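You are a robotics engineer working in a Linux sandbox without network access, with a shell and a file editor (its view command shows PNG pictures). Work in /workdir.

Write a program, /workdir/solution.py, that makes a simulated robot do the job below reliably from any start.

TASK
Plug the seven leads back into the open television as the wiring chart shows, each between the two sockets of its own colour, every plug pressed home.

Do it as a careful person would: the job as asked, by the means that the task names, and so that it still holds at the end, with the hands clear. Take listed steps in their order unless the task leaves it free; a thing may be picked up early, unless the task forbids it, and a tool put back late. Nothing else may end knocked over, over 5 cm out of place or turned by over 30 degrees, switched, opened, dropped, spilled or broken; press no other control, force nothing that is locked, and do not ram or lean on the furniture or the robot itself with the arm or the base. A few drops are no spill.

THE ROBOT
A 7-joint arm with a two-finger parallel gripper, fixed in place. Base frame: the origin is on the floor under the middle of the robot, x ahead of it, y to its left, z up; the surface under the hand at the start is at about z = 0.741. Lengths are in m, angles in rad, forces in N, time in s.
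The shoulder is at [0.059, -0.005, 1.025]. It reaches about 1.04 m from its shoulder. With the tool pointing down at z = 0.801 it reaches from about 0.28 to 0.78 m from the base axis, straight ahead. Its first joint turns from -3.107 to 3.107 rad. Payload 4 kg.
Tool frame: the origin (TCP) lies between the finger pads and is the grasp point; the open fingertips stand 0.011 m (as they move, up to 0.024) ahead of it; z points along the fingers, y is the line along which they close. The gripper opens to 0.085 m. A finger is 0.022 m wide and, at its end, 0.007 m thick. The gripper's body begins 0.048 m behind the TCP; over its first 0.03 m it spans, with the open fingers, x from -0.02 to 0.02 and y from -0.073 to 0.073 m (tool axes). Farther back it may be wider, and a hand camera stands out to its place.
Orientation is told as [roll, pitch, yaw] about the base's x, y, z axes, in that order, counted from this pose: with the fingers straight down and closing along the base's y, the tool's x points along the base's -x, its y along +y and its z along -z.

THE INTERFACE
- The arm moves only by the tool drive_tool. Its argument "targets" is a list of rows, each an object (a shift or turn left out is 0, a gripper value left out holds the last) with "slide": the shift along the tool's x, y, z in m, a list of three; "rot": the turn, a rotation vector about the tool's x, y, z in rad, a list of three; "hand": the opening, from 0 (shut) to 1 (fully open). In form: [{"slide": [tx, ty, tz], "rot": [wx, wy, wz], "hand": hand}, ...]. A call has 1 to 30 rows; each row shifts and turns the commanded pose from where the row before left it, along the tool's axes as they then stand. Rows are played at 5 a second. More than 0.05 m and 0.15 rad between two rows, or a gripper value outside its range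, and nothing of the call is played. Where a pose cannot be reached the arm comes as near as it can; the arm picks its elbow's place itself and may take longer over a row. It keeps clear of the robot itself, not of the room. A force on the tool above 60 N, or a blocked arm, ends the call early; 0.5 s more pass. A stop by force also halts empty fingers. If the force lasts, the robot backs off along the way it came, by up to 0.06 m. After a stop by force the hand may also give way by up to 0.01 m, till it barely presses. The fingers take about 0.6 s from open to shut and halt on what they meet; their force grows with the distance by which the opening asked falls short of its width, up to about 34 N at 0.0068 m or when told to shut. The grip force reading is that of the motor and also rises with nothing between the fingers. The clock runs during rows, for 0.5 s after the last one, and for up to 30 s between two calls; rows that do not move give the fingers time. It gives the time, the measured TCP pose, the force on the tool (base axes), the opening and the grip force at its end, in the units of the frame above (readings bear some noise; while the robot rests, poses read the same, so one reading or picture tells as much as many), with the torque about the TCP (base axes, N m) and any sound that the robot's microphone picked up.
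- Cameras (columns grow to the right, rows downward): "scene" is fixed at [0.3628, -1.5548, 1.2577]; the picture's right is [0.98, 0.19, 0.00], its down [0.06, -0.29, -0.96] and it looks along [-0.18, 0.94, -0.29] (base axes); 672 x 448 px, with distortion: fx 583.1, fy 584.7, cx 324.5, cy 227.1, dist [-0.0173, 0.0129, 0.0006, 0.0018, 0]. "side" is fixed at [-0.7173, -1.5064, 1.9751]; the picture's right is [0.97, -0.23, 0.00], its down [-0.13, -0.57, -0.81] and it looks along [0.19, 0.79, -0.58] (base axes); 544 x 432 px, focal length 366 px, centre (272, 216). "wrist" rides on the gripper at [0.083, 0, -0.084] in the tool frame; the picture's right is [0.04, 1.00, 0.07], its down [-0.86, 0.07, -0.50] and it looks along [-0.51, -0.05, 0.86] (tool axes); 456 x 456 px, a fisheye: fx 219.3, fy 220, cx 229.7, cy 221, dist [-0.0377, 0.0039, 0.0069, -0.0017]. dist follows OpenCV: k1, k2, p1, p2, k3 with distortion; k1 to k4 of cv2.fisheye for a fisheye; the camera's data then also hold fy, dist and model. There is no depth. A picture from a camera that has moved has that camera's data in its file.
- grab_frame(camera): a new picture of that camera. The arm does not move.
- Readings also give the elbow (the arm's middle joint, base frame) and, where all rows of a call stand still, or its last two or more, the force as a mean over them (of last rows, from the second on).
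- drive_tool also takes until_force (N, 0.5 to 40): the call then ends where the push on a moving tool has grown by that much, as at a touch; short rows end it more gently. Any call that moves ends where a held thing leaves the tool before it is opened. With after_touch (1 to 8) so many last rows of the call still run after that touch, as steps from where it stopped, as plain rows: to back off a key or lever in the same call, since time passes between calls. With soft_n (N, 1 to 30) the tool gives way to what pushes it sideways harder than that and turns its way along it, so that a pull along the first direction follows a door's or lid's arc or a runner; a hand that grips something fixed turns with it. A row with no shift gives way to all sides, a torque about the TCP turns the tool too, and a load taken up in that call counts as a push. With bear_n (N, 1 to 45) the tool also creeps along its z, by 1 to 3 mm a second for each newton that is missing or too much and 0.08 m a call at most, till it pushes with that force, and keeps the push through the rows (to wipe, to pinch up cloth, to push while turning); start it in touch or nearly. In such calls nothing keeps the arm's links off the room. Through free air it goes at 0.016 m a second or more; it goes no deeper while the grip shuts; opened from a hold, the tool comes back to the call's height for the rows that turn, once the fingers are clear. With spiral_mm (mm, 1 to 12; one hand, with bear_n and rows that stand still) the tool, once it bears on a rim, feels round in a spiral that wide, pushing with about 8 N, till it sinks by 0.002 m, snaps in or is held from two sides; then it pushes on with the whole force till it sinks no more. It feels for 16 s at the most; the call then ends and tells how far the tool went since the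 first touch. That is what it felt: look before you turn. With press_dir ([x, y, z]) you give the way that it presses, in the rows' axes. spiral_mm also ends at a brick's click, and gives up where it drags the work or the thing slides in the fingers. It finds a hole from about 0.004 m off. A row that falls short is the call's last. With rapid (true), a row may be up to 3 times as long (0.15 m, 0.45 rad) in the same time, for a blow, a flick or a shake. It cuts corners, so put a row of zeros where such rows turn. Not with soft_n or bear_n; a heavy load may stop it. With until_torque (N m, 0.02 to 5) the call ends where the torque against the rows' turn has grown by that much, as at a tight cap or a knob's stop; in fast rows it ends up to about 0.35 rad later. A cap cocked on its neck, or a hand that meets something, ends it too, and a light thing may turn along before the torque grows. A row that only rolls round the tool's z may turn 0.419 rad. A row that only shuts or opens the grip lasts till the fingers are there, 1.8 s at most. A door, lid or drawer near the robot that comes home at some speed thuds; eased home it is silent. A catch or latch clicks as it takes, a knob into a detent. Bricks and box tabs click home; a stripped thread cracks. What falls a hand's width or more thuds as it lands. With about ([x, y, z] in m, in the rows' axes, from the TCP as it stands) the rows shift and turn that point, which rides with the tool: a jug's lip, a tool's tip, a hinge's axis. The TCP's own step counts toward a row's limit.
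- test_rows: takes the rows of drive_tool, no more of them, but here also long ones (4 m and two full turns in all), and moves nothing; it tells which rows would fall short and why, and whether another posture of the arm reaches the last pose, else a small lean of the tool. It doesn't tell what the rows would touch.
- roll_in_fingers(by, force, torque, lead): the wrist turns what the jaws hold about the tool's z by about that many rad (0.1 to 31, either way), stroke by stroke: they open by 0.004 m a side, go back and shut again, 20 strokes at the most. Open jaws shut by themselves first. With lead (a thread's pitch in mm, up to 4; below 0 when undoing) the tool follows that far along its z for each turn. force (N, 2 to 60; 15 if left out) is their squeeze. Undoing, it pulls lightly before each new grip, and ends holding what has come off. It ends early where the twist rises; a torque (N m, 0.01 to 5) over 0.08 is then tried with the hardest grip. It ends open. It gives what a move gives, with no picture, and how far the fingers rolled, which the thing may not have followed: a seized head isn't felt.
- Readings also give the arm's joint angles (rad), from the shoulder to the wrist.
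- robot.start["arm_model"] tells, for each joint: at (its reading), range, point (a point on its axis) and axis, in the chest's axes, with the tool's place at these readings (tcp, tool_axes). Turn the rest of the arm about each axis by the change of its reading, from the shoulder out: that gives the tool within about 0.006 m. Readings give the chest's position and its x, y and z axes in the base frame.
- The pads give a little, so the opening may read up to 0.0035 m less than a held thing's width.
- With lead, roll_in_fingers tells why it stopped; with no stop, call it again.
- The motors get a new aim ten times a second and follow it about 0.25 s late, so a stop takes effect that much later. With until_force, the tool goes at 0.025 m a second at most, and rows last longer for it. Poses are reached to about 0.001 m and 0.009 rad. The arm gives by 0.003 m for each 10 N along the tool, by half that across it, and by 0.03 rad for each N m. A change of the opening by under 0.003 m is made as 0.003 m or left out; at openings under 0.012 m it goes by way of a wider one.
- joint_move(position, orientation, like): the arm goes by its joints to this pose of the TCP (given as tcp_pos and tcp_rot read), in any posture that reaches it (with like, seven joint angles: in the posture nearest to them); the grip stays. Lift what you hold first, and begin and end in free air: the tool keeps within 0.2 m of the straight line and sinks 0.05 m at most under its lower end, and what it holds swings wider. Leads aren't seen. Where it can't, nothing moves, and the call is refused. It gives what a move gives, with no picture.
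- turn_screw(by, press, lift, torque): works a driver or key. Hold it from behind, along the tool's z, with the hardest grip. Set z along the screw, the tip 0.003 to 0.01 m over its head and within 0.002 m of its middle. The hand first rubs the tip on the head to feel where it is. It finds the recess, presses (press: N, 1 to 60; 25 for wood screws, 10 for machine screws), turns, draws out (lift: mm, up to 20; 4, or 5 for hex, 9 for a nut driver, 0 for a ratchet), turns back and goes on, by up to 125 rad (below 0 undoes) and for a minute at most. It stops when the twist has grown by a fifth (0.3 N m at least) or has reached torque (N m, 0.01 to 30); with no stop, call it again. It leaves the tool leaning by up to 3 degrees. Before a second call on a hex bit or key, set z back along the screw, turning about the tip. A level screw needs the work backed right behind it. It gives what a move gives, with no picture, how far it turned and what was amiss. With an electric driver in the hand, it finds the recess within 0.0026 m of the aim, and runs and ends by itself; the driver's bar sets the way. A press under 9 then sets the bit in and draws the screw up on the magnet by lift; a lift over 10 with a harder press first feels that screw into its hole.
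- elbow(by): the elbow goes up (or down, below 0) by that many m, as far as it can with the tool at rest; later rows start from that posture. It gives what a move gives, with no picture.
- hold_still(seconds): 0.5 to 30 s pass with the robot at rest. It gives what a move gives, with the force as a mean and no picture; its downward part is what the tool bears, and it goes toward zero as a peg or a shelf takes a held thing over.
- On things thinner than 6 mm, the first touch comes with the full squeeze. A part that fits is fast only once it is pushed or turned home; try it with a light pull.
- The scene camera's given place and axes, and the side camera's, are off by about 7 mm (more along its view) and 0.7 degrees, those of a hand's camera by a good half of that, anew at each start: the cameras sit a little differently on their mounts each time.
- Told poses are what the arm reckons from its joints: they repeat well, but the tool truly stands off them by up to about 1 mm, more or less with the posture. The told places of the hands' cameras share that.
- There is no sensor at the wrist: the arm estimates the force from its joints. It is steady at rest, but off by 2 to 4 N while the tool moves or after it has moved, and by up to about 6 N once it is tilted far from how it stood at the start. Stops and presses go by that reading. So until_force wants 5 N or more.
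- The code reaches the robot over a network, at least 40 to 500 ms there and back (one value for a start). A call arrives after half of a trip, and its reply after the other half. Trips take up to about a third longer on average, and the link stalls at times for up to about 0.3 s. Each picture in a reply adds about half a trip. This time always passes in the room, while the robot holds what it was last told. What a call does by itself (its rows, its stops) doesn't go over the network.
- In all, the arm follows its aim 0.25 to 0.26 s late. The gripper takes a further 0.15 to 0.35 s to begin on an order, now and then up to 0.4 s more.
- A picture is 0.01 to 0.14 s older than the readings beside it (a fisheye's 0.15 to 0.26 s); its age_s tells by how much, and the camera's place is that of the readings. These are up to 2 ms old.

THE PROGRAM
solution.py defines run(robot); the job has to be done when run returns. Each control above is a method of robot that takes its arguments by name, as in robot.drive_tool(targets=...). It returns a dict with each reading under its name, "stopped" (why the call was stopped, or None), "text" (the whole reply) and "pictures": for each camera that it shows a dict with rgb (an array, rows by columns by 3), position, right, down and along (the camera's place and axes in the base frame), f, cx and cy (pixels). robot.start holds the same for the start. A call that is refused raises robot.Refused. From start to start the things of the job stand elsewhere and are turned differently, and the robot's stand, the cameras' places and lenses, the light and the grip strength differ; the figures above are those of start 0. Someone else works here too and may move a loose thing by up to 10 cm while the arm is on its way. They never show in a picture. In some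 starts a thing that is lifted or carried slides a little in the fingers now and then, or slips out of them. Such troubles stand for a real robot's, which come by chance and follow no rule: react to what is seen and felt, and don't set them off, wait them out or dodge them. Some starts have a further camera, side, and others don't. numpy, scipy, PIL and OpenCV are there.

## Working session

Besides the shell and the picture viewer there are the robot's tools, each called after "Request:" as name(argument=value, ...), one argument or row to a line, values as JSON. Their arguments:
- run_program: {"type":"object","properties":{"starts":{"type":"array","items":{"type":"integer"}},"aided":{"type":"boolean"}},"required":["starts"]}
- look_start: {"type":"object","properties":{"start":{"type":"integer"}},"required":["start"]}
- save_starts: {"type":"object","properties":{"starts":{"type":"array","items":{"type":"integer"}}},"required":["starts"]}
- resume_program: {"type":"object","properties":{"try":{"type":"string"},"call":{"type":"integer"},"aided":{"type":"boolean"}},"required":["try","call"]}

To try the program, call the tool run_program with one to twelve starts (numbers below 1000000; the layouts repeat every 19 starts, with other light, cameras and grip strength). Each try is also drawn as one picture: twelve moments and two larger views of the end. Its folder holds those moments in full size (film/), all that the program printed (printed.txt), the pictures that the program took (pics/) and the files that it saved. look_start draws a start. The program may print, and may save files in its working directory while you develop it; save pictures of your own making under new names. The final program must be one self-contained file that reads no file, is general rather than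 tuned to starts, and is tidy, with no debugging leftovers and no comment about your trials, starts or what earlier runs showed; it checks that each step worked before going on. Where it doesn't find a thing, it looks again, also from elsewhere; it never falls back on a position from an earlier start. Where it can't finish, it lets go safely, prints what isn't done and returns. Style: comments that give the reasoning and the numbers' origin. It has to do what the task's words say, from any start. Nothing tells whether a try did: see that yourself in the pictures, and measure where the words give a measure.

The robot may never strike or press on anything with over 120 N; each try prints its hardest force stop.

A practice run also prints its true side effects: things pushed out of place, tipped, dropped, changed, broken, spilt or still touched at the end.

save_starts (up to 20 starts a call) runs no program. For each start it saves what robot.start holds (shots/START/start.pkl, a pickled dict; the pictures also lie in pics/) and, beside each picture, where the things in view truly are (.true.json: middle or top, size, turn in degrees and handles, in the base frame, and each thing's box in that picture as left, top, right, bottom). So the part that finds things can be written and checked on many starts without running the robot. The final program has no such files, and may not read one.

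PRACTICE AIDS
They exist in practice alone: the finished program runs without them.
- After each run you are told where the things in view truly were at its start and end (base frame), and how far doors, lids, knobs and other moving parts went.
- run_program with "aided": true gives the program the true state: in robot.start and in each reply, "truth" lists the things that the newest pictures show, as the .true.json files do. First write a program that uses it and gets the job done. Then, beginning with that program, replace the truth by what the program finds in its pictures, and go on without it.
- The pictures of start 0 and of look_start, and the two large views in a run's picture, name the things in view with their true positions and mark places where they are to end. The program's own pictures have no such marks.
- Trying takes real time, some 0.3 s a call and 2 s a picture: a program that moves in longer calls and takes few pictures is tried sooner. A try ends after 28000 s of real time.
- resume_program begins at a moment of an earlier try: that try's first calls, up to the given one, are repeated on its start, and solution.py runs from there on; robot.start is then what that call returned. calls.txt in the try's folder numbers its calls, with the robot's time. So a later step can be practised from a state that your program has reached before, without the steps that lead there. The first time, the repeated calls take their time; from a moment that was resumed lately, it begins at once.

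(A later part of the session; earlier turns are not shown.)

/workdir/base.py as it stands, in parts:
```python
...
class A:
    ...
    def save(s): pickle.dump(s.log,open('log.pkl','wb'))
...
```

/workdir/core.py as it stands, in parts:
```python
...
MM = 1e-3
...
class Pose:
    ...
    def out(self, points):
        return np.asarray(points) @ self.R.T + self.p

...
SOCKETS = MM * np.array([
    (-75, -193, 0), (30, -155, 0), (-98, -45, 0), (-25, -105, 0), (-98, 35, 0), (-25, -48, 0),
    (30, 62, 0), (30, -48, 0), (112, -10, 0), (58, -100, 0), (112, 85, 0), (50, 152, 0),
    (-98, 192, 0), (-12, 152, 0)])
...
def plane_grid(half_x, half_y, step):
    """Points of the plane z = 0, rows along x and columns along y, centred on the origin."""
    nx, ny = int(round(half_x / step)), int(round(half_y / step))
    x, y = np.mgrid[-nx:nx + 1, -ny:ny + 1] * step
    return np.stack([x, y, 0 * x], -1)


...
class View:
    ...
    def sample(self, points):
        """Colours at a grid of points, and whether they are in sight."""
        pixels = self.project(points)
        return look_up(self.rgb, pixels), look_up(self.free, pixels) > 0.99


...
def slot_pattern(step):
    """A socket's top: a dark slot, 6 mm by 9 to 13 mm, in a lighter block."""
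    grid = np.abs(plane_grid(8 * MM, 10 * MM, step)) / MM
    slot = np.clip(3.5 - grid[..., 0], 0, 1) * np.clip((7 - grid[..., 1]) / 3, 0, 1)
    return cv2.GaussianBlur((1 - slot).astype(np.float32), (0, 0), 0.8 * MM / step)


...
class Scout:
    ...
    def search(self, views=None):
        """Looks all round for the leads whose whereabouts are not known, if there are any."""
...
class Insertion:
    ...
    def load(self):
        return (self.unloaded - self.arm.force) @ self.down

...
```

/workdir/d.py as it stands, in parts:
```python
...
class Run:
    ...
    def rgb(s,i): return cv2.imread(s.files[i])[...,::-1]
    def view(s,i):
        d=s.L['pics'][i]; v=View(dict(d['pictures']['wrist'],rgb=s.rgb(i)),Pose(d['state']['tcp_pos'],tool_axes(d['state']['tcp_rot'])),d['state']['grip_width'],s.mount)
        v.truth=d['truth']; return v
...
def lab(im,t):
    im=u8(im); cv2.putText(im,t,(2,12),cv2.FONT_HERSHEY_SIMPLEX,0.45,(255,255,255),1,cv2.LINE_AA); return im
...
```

View /workdir/v/m.png

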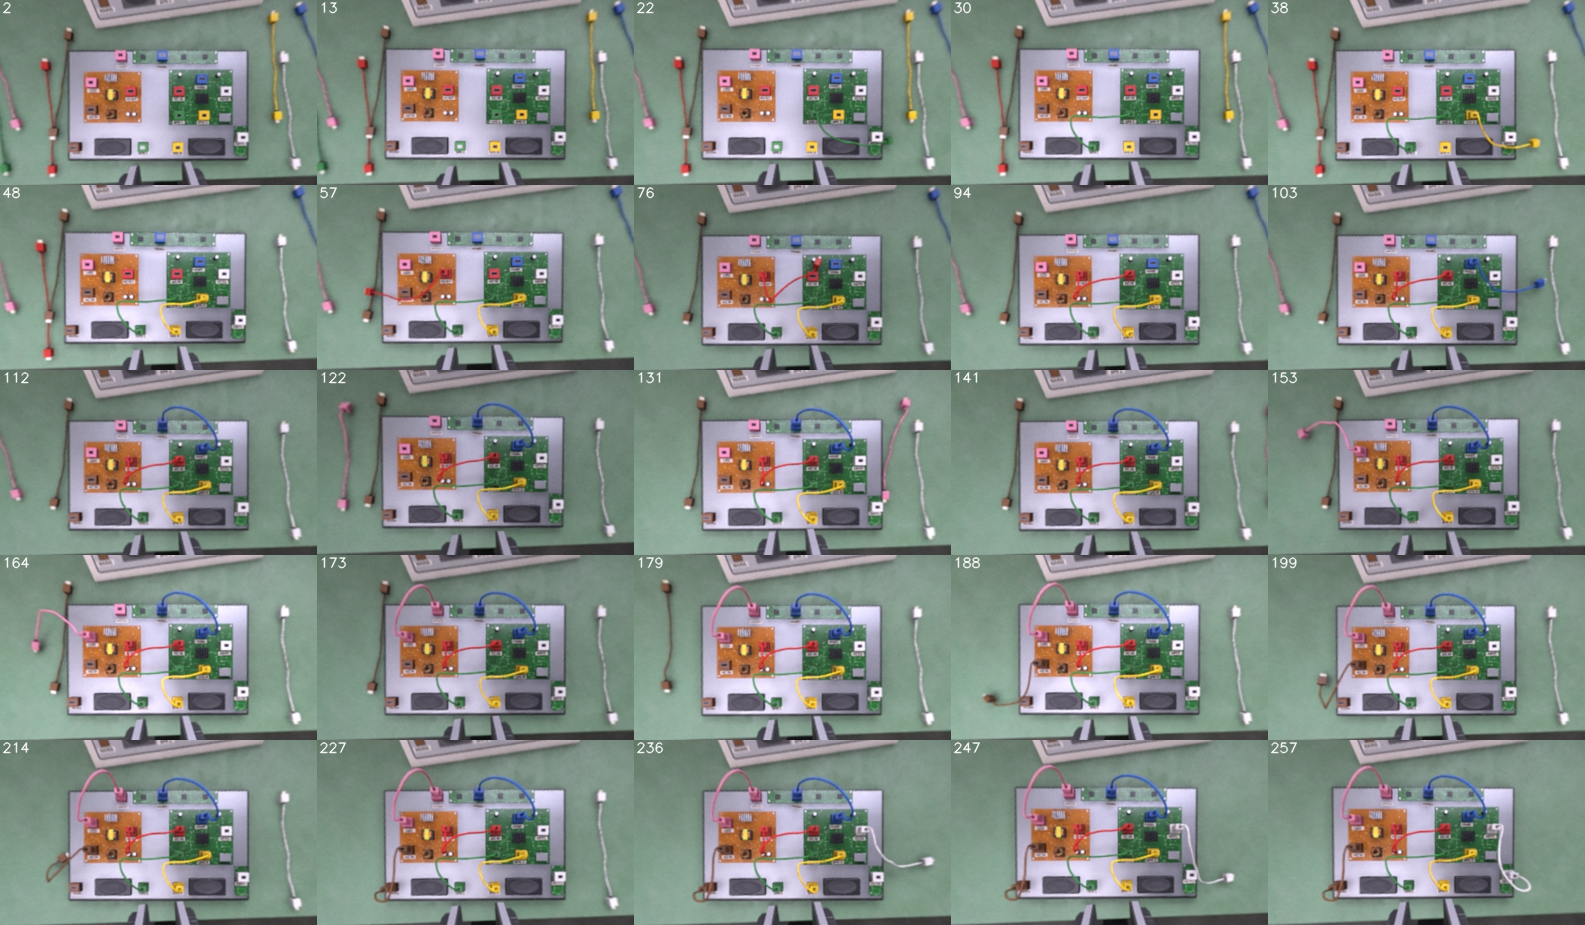

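```bash
cd /workdir && export OMP_NUM_THREADS=1 OPENBLAS_NUM_THREADS=1; cat > t63.py <<'E'
import glob,re,collections
S=collections.defaultdict(list); W=collections.Counter()
for f in sorted(glob.glob('runs/02[07]_*/printed.txt')+glob.glob('runs/03[03]_*/printed.txt')):
    T=re.split(r'^== ',open(f).read(),flags=re.M)[1:]; by=collections.defaultdict(list)
    for t in T:
        n,k=t.split()[:2]; m=re.findall(r'plan [\d.]+ plug \[(.*?)\] (\w+) \[(.*?)\] w (\d+).*?lying (None|\[.*?\])',t); j=lambda x:','.join(x.strip('[]').split())
        by[n,k].append(((j(m[-1][2]),j(m[-1][4])) if m else None,re.findall('lead: (.*)',t)))
    for (n,k),v in by.items():
        if k=='1' and (n,'0') in by:
            S[n,by[n,'0'][-1][0]].append(len(v))
            if n=='red' and v[0][1]: W[by[n,'0'][-1][0],v[0][1][0]]+=1
for k in sorted(S,key=str):
    if len(S[k])>2: print(k,''.join(map(str,sorted(S[k]))))
print(W)
E
python3 t63.py; cat > t64.py <<'E'
from d import *
import re
for d in sorted(glob.glob('runs/0[23][0237]_start*/log.pkl')):
    T=re.split(r'^== ',open(d[:-7]+'printed.txt').read(),flags=re.M)[1:]
    if len(T)<14: continue
    L=pickle.load(open(d,'rb')); A=[]
    for t in T:
        pic=int(re.search(r'pic (\d+)',t)[1]); m=re.search(r'tv shift \[(.*?)\]',t)
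        if m: q=L['pics'][pic]['state']['joint angles']; A.append([*map(float,m[1].split()[:2]),q[5],q[2]])
    A=np.array(A); f=A[:,2]<0; e=np.hypot(A[:,0],A[:,1])
    if f.any() and (~f).any(): print(d[5:-8][:3]+d[14:-8],'%.1f/%.1f'%(np.median(e[~f]),np.median(e[f])),end='; ')
E
python3 t64.py; echo; sed -n '/^def drapes/,/^def berths/p;/^def tethered_route/,/^def path_of/p' src/p5_plan.py
```

```text
('blue', ('112,-10', '189,-157')) 11115
('blue', ('58,-100', '-3,-254')) 1111111111111111111111124
('blue', ('58,-100', '-3,-255')) 1111
('blue', ('58,-100', '86,-264')) 111
('brown', ('-12,152', '-73,306')) 1112222
('brown', ('-12,152', '-89,299')) 111111111111111111
('brown', ('-12,152', '49,306')) 1111144
('green', ('-25,-48', '-50,-248')) 111112
('green', ('-25,-48', '-71,-245')) 1111111111111111111122234
('green', ('-25,-48', '-92,-242')) 1111
('pink', ('112,85', '167,244')) 1111112
('pink', ('50,152', '-11,306')) 11111111111111111114
('pink', ('50,152', '112,306')) 1111
('pink', ('50,152', '127,299')) 111
('red', ('30,-48', '-16,-245')) 1111122222333333449
('red', ('30,62', '-16,245')) 11111111125
('red', ('30,62', '76,245')) 11112
('white', ('-75,-193', '-14,-347')) 11111
('white', ('-75,-193', '2,-340')) 11111
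('white', ('30,-155', '-47,-302')) 11111111111111111111111122
('yellow', ('-25,-105', '-86,-259')) 1111111111111111111111111
('yellow', ('-25,-105', '37,-259')) 1112
Counter({(('30,-48', '-16,-245'), 'its plug slipped in the fingers'): 5, (('30,62', '57,248'), 'the lead was held back or lost on the way'): 1, (('30,62', '-16,245'), 'its plug did not snap in'): 1})
02027 0.4/0.2; 02028 0.5/1.2; 02030 0.5/0.3; 02032 0.2/3.0; 02035 0.4/0.2; 02036 0.2/0.9; 02038 0.2/0.2; 02042 0.3/0.4; 02043 0.3/0.5; 02045 0.2/0.3; 027107 0.3/0.3; 027111 0.3/0.3; 027112 0.3/0.4; 027113 0.3/0.8; 027114 0.4/0.2; 027116 0.2/0.4; 027118 1.0/1.6; 030118 0.7/0.7; 03054 0.2/0.1; 03055 0.8/2.1; 03067 0.2/0.5; 
def drapes(first, second, fall, room):
    """Ways to lay a lead out from the first socket toward a side of the television.

    Laid out along the slot, the cord is not twisted. Its arch falls away from the leaning hand,
    to the side 'fall' of the x axis. If the cord veers a little that way, the free plug stays flat.
    """
    tv = room.tv
    for side, veer in itertools.product((1, -1), np.radians(range(-30, 31, 6))):
        way = tv * Pose(SOCKETS[first], turn((side * np.pi / 2 + veer) * UP))
        edge, lying = settled(way, -fall * side, room)
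        swing = abs(wrap(azimuth(way.into(tv.out(SOCKETS[second])))))
        cost = ((veer + 0.15 * side * fall) / 0.22) ** 2 + 0.3 * swing + 5.0 * (edge > 0.18)
        cost += 100 * max(0.04 - passing(way.p, way.out((0.2, 0, 0)), room.arches), 0)
        # The plug touches down 45 mm beyond the cord's reach and is then drawn into line.
        landing = way.out((0.245, 0, BENCH_Z + BODY_HALF[1]))
        cost += 150 * max(-0.11 - room.bench.into(landing)[0], 0)
        yield Drape(cost + awkwardness(lying, room), landing, lying)


def perches(plug, first, length, room):
    """Where the hand can lay a plug whose cord is anchored in the first socket.

    Yields the cost, the pose to lay it in and the pose that it comes to rest in. The arch falls
    back to the side that it lies on now, and turns the plug as before.
    """
    anchor = room.tv.out(SOCKETS[first])
    askew = turn(np.clip(wrap(azimuth(plug.R[:, 0]) - azimuth(plug.p - anchor)), -0.55, 0.55) * UP)
    for angle in np.radians(range(0, 360, 12)):
        way = Pose(anchor, turn(angle * UP))
        edge, lying = settled(way, 0, room)
        place = way.nudged([length - 0.015, 0, 0, 0, 0, 0])
        if edge > length - 0.045:       # the cord does not reach down to the bench
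            place = way.nudged([0.16, 0, 0, 0, 0, 0])
            lying = put_on_ground(place.nudged([0, 0, 0, 0, 0.3, 0]), room)
        cost = max(awkwardness(place, room), awkwardness(lying, room))
        cost += 100 * max(0.04 - passing(anchor, place.p, room.arches), 0)
        yield cost + 3.0 * (lying.gap(plug)[0] < 0.025), place, Pose(lying.p, askew @ lying.R)


def berths(near, room):
def tethered_route(start, held, home, anchor, orbit, yaw, tail):
    """The hand's way with a plug on its cord round the seated one, in the same three stretches.

    On the way the plug comes within 0.12 m of it, so that the cord arches clear of the boards.
    A hand that holds the cord, with a tail hanging from it, comes closer in and goes higher.
    """
    end = home * held.inverse()
    plug, over = (start * held).p - anchor, home.p + HOVER * UP - anchor
    close = np.array([0.12, 0.11 - 0.015 * abs(orbit)]) * (1 - tail / CORD_LENGTH)
    radii, high = (np.hypot(*plug[:2]), *close, np.hypot(*over[:2])), 0.075 + 0.25 * tail
    unturned = Pose(start.p, turn(-yaw * UP) @ end.R)
    route = []
    for s in np.linspace(0.125, 1, 8):
        radius = np.interp(s, (0, 0.3, 0.6, 1), radii)
        height = np.interp(s, (0, 0.25, 0.875, 1), (plug[2] + 0.025, high, high, over[2]))
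        progress = np.interp(s, (0.15, 0.875), (0, 1))
        R = turn(progress * yaw * UP) @ start.toward(unturned, s).R
        place = anchor + radius * heading(azimuth(plug) + progress * orbit) + height * UP
        route.append(holding(held, place, R))
    return [start.shifted(0.02 * UP)], [], route


# A plug's way to the pose 'home': in a socket or, with no socket, on the ground. 'lying' is where
# the lead's other plug will then lie, if it is free; 'pinned' that the television is on the cord.
Plan = collections.namedtuple('Plan', 'cost grasp socket home lying route pinned')

# Costs only rank plans. They are scaled so that a slight drawback counts about 1, and a good plan
# comes to under 5. Laying a plug down elsewhere is priced above all sound ways of plugging it in.
DETOUR = 12


def path_of(plan):Traceback (most recent call last):
  File "/workdir/t64.py", line 10, in <module>
    A=np.array(A); f=A[:,2]<0; e=np.hypot(A[:,0],A[:,1])
ValueError: setting an array element with a sequence. The requested array has an inhomogeneous shape after 1 dimensions. The detected shape was (20,) + inhomogeneous part.
```

```bash
cd /workdir && export OMP_NUM_THREADS=1 OPENBLAS_NUM_THREADS=1; sed -n '/^def sight_slots/,/^def calibrate/p' src/p2_scene.py; grep -n "    def \|^class\|^TV_HALF\|^SOCKET_TURNS" src/p1_model.py | cut -c1-110; sed -n '/^def berths/,/^def /p' src/p5_plan.py
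```

```text
def sight_slots(view, tv, reach, likeness=0.55):
    """(socket number, pixel) for the slots seen within reach of where they are expected."""
    step = 0.5 * MM
    pattern = slot_pattern(step)
    patch = plane_grid(8 * MM + reach, 10 * MM + reach, step)
    maps = {}
    for k, socket in enumerate(SOCKETS):
        rgb, seen = view.sample(tv.out(socket + patch))
        ray = view.camera.p - tv.out(socket)
        if seen.all() and np.linalg.norm(ray) < 0.45 and unit(ray)[2] > 0.55:
            maps[k] = cv2.matchTemplate(rgb.max(-1), pattern, cv2.TM_CCOEFF_NORMED)
    if not maps:
        return []
    # All slots of one picture are off by nearly the same, which rules out look-alikes.
    shared = sum(cv2.GaussianBlur(np.maximum(m, 0) ** 2, (0, 0), 2) for m in maps.values())
    rows, cols = np.indices(shared.shape)
    row, col = np.unravel_index(shared.argmax(), shared.shape)
    near = np.hypot(rows - row, cols - col) * step < 4 * MM
    sightings = []
    for k, m in maps.items():
        i, j = np.unravel_index((m * near).argmax(), m.shape)
        if m[i, j] < likeness or min(i, j) == 0 or max(i, j) == len(m) - 1:
            continue
        peak = np.array([i + vertex(*m[i - 1:i + 2, j]), j + vertex(*m[i, j - 1:j + 2])])
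        offset = np.append((peak - (len(m) - 1) / 2) * step, 0)
        sightings.append((k, view.project(tv.out(SOCKETS[k] + offset))))
    return sightings


def vertex(before, at, after):
    """Where the parabola through three samples peaks, counted from the middle one."""
    return np.clip(0.5 * (after - before) / np.maximum(2 * at - before - after, 1e-6), -1, 1)


def calibrate(views, tv):
67:class Pose:
70:    def __init__(self, p, R):
73:    def out(self, points):
76:    def into(self, points):
79:    def __mul__(self, other):
82:    def inverse(self):
85:    def shifted(self, by):
88:    def nudged(self, x):
92:    def gap(self, other):
96:    def toward(self, other, share):
126:SOCKET_TURNS = np.repeat([6, 1, 0, 2, 3, 4, 5], 2)
def berths(near, room):
    """(cost, pose): where a free lead can be laid out beside the television, by one plug."""
    for (x, yaw), y, side in itertools.product(((0.16, 0), (0.2, 0), (-0.06, np.pi)),
                                               np.arange(0.27, 0.42, 0.02), (1, -1)):
        lying = room.bench * Pose((x, side * y, BENCH_Z + BODY_HALF[2]), turn(yaw * UP))
        ends = lying.out([(0.03, 0, 0), (-0.28, 0, 0)])
        free = min(passing(*ends, room.strewn), np.abs(room.tv.into(ends)[:, 1]).min() - TV_HALF[1])
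        yield (5 * np.linalg.norm(lying.p - near) + 120 * max(0.04 - free, 0)
               + awkwardness(lying, room)), lying


def pinning_corner(lead, tv):
```

```bash
cd /workdir && export OMP_NUM_THREADS=1 OPENBLAS_NUM_THREADS=1; sed -n '/^class View/,/^def /p' src/p2_scene.py | grep -A7 "def " | head -70; grep -n "TV_HALF.*=" src/*.py | head -2; cat > t65.py <<'E'
"""Where the slot is seen from the hover pose against where the plug went in."""
from d import *
import core,re
core.DBG=lambda *a:None
def slot_offset(view,tv,k,reach=9*MM):
    step=0.5*MM; rgb,seen=view.sample(tv.out(SOCKETS[k]+plane_grid(8*MM+reach,10*MM+reach,step)))
    m=cv2.matchTemplate(rgb.max(-1),slot_pattern(step),cv2.TM_CCOEFF_NORMED); i,j=np.unravel_index(m.argmax(),m.shape)
    return m[i,j],(np.array([i,j])-(len(m)-1)/2)*0.5,seen.mean(),rgb
rows=[];ims=[]
for d in sorted(glob.glob('runs/03[03]_start*')+glob.glob('runs/027_start*')):
    r=Run(d[5:]); tv=r.tv
    for e in r.ev:
        if e['tag']=='state': tv=e['tv']
        if e['tag']=='held': held=e['seen']
        if e['tag']=='press':
            k=int(np.linalg.norm(tv.out(SOCKETS)-e['home'].p,axis=1).argmin()); v=r.view(e['pic']-1); s,o,f,rgb=slot_offset(v,tv,k); top=e['top']
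            rows.append([int(d.split('start')[1]),k,held.R[0,0]>0,s,*o,f,np.nan,np.nan]); ims.append(lab(cv2.resize(rgb,None,fx=1.3,fy=1.3),'%.2f'%s))
        if e['tag']=='pushed' and e['snapped']: rows[-1][-2:]=((e['pose'].p-top.p)@tv.R*1e3)[:2]
A=np.array(rows,float); np.save('v/hover.npy',A)
for c in (1,0):
    B=A[A[:,2]==c]; print('camera under' if c else 'cord side',len(B),'score',np.percentile(B[:,3],[0,5,25,50,75,100]).round(2),'failed',np.isnan(B[:,7]).sum())
    G=B[(B[:,3]>0.75)&~np.isnan(B[:,7])]
    if len(G): print(len(G),'seen mean/std',G[:,4:6].mean(0),G[:,4:6].std(0),'went',G[:,7:].mean(0),G[:,7:].std(0),'diff',(G[:,7:]-G[:,4:6]).std(0))
print(A[(A[:,3]>0.7)&((np.abs(A[:,4:6]).max(1)>1.4))].round(2))
o=np.argsort(A[:,3]); ims=[ims[i] for i in o[np.linspace(0,len(o)*0.5,64).astype(int)]]
cv2.imwrite('v/m.png',np.vstack([np.hstack(ims[i:i+16]) for i in range(0,64,16)])[...,::-1])
E
python3 t65.py
```

```text
    def __init__(self, picture, tool, opening, mount):
        self.rgb = np.asarray(picture['rgb'], np.float32)
        self.focal = np.array([picture['f'], picture.get('fy', picture['f'])])
        self.centre = np.array([picture['cx'], picture['cy']])
        self.dist = picture['dist']
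        u, _, vt = np.linalg.svd(np.array([picture[k] for k in ('right', 'down', 'along')]).T)
        self.told = Pose(picture['position'], u @ vt)
        self.tool, self.opening = tool, opening
--
    def project(self, points):
        q = self.camera.into(points)
        r = np.hypot(q[..., 0], q[..., 1]) + 1e-12
        t = np.minimum(np.arctan2(r, q[..., 2]), 1.5)
        k, t2 = self.dist, t * t
        bent = t * (1 + t2 * (k[0] + t2 * (k[1] + t2 * (k[2] + t2 * k[3]))))
        return q[..., :2] * (bent / r)[..., None] * self.focal + self.centre

    def _free_pixels(self):
        """1 where the picture shows the room: inside the lens's circle and beside the hand."""
        free = np.zeros(self.rgb.shape[:2], np.uint8)
        rim = self.project(self.camera.out((np.tan(1.11), 0, 1)))       # the lens sees 130 degrees
        cv2.circle(free, self.centre.astype(int), int(rim[0] - self.centre[0]), 1, -1)
        for low, high in hand_boxes(self.opening)[:9]:
            self._blank(free, self.tool.out(box_surface(low, high, 0.02)))
        return free.astype(np.float32)
--
    def _blank(self, mask, points):
        pixels = np.round(self.project(points)).astype(np.int32)
        cv2.fillConvexPoly(mask, cv2.convexHull(pixels), 0)

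    def blank_chart(self, chart):
        """Leaves out the chart and its stand, tile by tile since the lens bends it."""
        tile = np.array([CHART_HEIGHT / 4, CHART_HALF_WIDTH / 3, 0])
        for corner in itertools.product(range(4), range(-3, 3), [0]):
            face = chart.out(box_surface(corner * tile, corner * tile + tile, 1))
            self._blank(self.free, np.vstack([face, face * (1, 1, 0) + chart.p * UP]))

    def sample(self, points):
        """Colours at a grid of points, and whether they are in sight."""
        pixels = self.project(points)
        return look_up(self.rgb, pixels), look_up(self.free, pixels) > 0.99


def look_up(image, pixels):
src/p1_model.py:127:SOCKET_HALF, TV_HALF = MM * np.array([(10.5, 12.0), (135, 218)])
camera under 374 score [0.   0.   0.   0.   0.22 0.97] failed 34
19 seen mean/std [-0.6053  0.4211] [1.0206 1.8083] went [-0.428   0.4233] [0.8719 0.8977] diff [1.2564 1.139 ]
cord side 39 score [0.  0.  0.  0.  0.  0.9] failed 1
2 seen mean/std [-0.5  0. ] [0.  0.5] went [-1.2043 -0.4592] [0.0829 0.734 ] diff [0.0829 0.234 ]
[[111.     6.     1.     0.94  -1.5   -1.     1.      nan    nan]
 [111.     6.     1.     0.95  -1.5   -0.5    1.    -0.63  -0.28]
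 [112.     9.     1.     0.94  -1.5    1.     1.    -1.5    0.94]
 [112.     7.     1.     0.85  -0.5    1.5    1.      nan    nan]
 [118.     6.     1.     0.95  -2.     0.5    1.    -2.6    0.88]
 [118.     6.     1.     0.85  -3.5    1.     1.      nan    nan]
 [118.     6.     1.     0.94  -3.     0.     1.      nan    nan]
 [118.     6.     1.     0.95  -3.     0.     1.     0.35   0.44]
 [118.    11.     1.     0.95  -3.     1.     0.22    nan    nan]
 [118.    11.     1.     0.97   2.     1.5    1.    -0.63   0.99]
 [118.    13.     1.     0.95  -0.5    7.5    1.    -0.54   3.65]
 [ 61.     6.     1.     0.94  -2.5    0.     1.      nan    nan]
 [ 73.     6.     1.     0.89  -1.5   -0.5    1.      nan    nan]
 [ 76.     6.     1.     0.94  -1.5    0.     1.      nan    nan]
 [ 76.     6.     1.     0.95  -1.5    0.     1.      nan    nan]
 [ 76.     8.     1.     0.73   2.5    2.     1.      nan    nan]
 [ 76.     8.     1.     0.72   2.5    2.     1.      nan    nan]]
```

View /workdir/v/m.png

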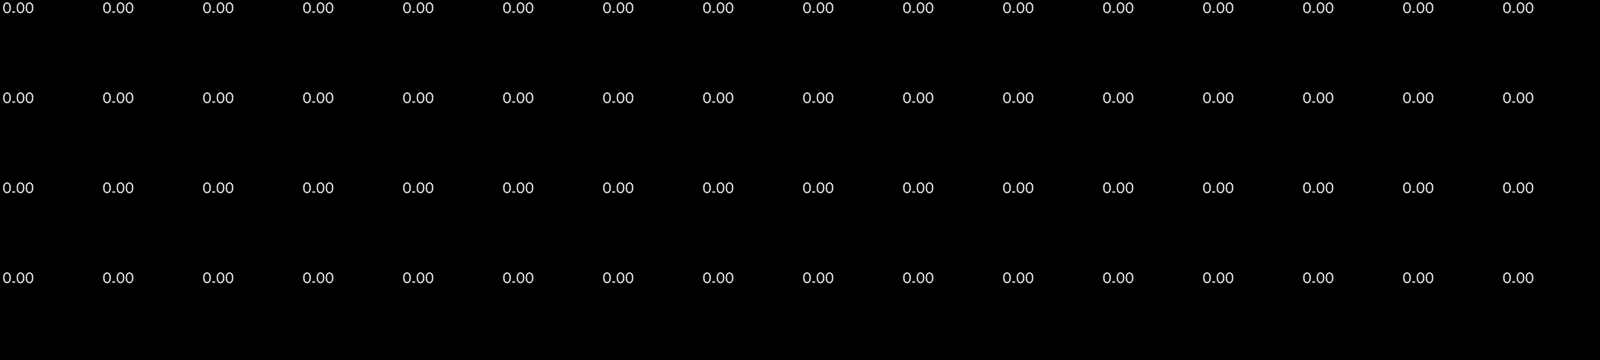

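```bash
cd /workdir && export OMP_NUM_THREADS=1 OPENBLAS_NUM_THREADS=1; sed -i "s/r.view(e\['pic'\]-1)/r.view(e['pic'])/; s/>1.4))/>1.9))/" t65.py; python3 t65.py
```

```text
camera under 374 score [-0.01  0.23  0.61  0.9   0.95  0.98] failed 34
231 seen mean/std [-0.2532 -0.1082] [0.9556 0.7681] went [-0.0725  0.1085] [0.7785 0.6333] diff [0.8978 0.6172]
cord side 39 score [0.38 0.46 0.54 0.58 0.69 0.86] failed 1
3 seen mean/std [-0.3333  0.5   ] [0.8498 0.4082] went [0.1189 0.237 ] [1.6362 0.4594] diff [0.8302 0.3026]
[[111.     3.     1.     0.97  -2.5   -0.5    1.    -0.19   0.02]
 [116.     5.     1.     0.73  -0.5   -2.     1.     0.31  -0.5 ]
 [116.     7.     1.     0.89   0.    -2.     1.    -0.76   0.1 ]
 [118.     6.     1.     0.95  -2.5    1.     1.    -2.6    0.88]
 [118.    11.     1.     0.96  -2.5    1.     1.    -1.66   2.6 ]
 [118.     1.     1.     0.97   0.5    2.     1.     0.46   2.19]
 [118.     4.     1.     0.89  -2.     1.     1.    -1.98   1.06]
 [118.     2.     1.     0.95   2.5   -3.     1.     2.04  -2.84]
 [118.     6.     1.     0.94  -3.     0.     1.      nan    nan]
 [118.     6.     1.     0.95  -3.     0.     1.      nan    nan]
 [118.     6.     1.     0.95  -2.5    0.     1.     0.35   0.44]
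 [118.    10.     1.     0.78   2.5    2.5    1.    -0.73   2.07]
 [118.    11.     1.     0.97   2.     1.5    1.      nan    nan]
 [118.    13.     1.     0.91  -0.5    3.     1.    -0.54   3.65]
 [ 55.    11.     1.     0.97  -3.5    0.5    1.    -1.53  -0.22]
 [ 55.    10.     1.     0.97   2.5    2.     1.     1.63   0.83]
 [ 55.     0.     1.     0.84  -2.    -1.     1.    -0.18  -0.22]
 [ 61.     6.     1.     0.94  -2.5    0.     1.      nan    nan]
 [ 61.     6.     1.     0.95  -2.     0.     1.      nan    nan]
 [ 70.    11.     1.     0.94  -2.     1.     1.    -1.15   0.03]
 [ 70.    10.     1.     0.93  -3.     0.5    1.    -1.91  -0.46]
 [ 76.     6.     1.     0.93  -3.5   -0.5    1.      nan    nan]
 [ 76.     6.     1.     0.77   0.     2.5    1.     1.55   1.41]
 [ 76.     8.     1.     0.73   2.5    2.     1.      nan    nan]
 [ 76.     8.     1.     0.72   2.5    2.     1.      nan    nan]
 [ 76.    11.     1.     0.95  -2.5    1.     1.    -1.99   1.  ]
 [ 76.    10.     1.     0.97  -2.5    1.     1.    -2.3    1.24]
 [ 76.    12.     1.     0.86  -2.5   -0.5    1.    -2.27   0.16]
 [ 76.     0.     1.     0.94   0.     2.     1.     0.76   2.04]
 [ 80.     2.     0.     0.72  -9.    -3.     0.55   1.21  -0.21]
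 [ 99.     5.     1.     0.92  -2.    -0.5    1.    -0.05   0.48]
 [ 99.     7.     1.     0.94  -3.5   -0.5    1.     0.08   0.03]
 [130.     5.     1.     0.88   2.     1.     1.     1.69   0.79]
 [130.    13.     1.     0.74   0.     2.     1.     0.29  -0.07]]
```

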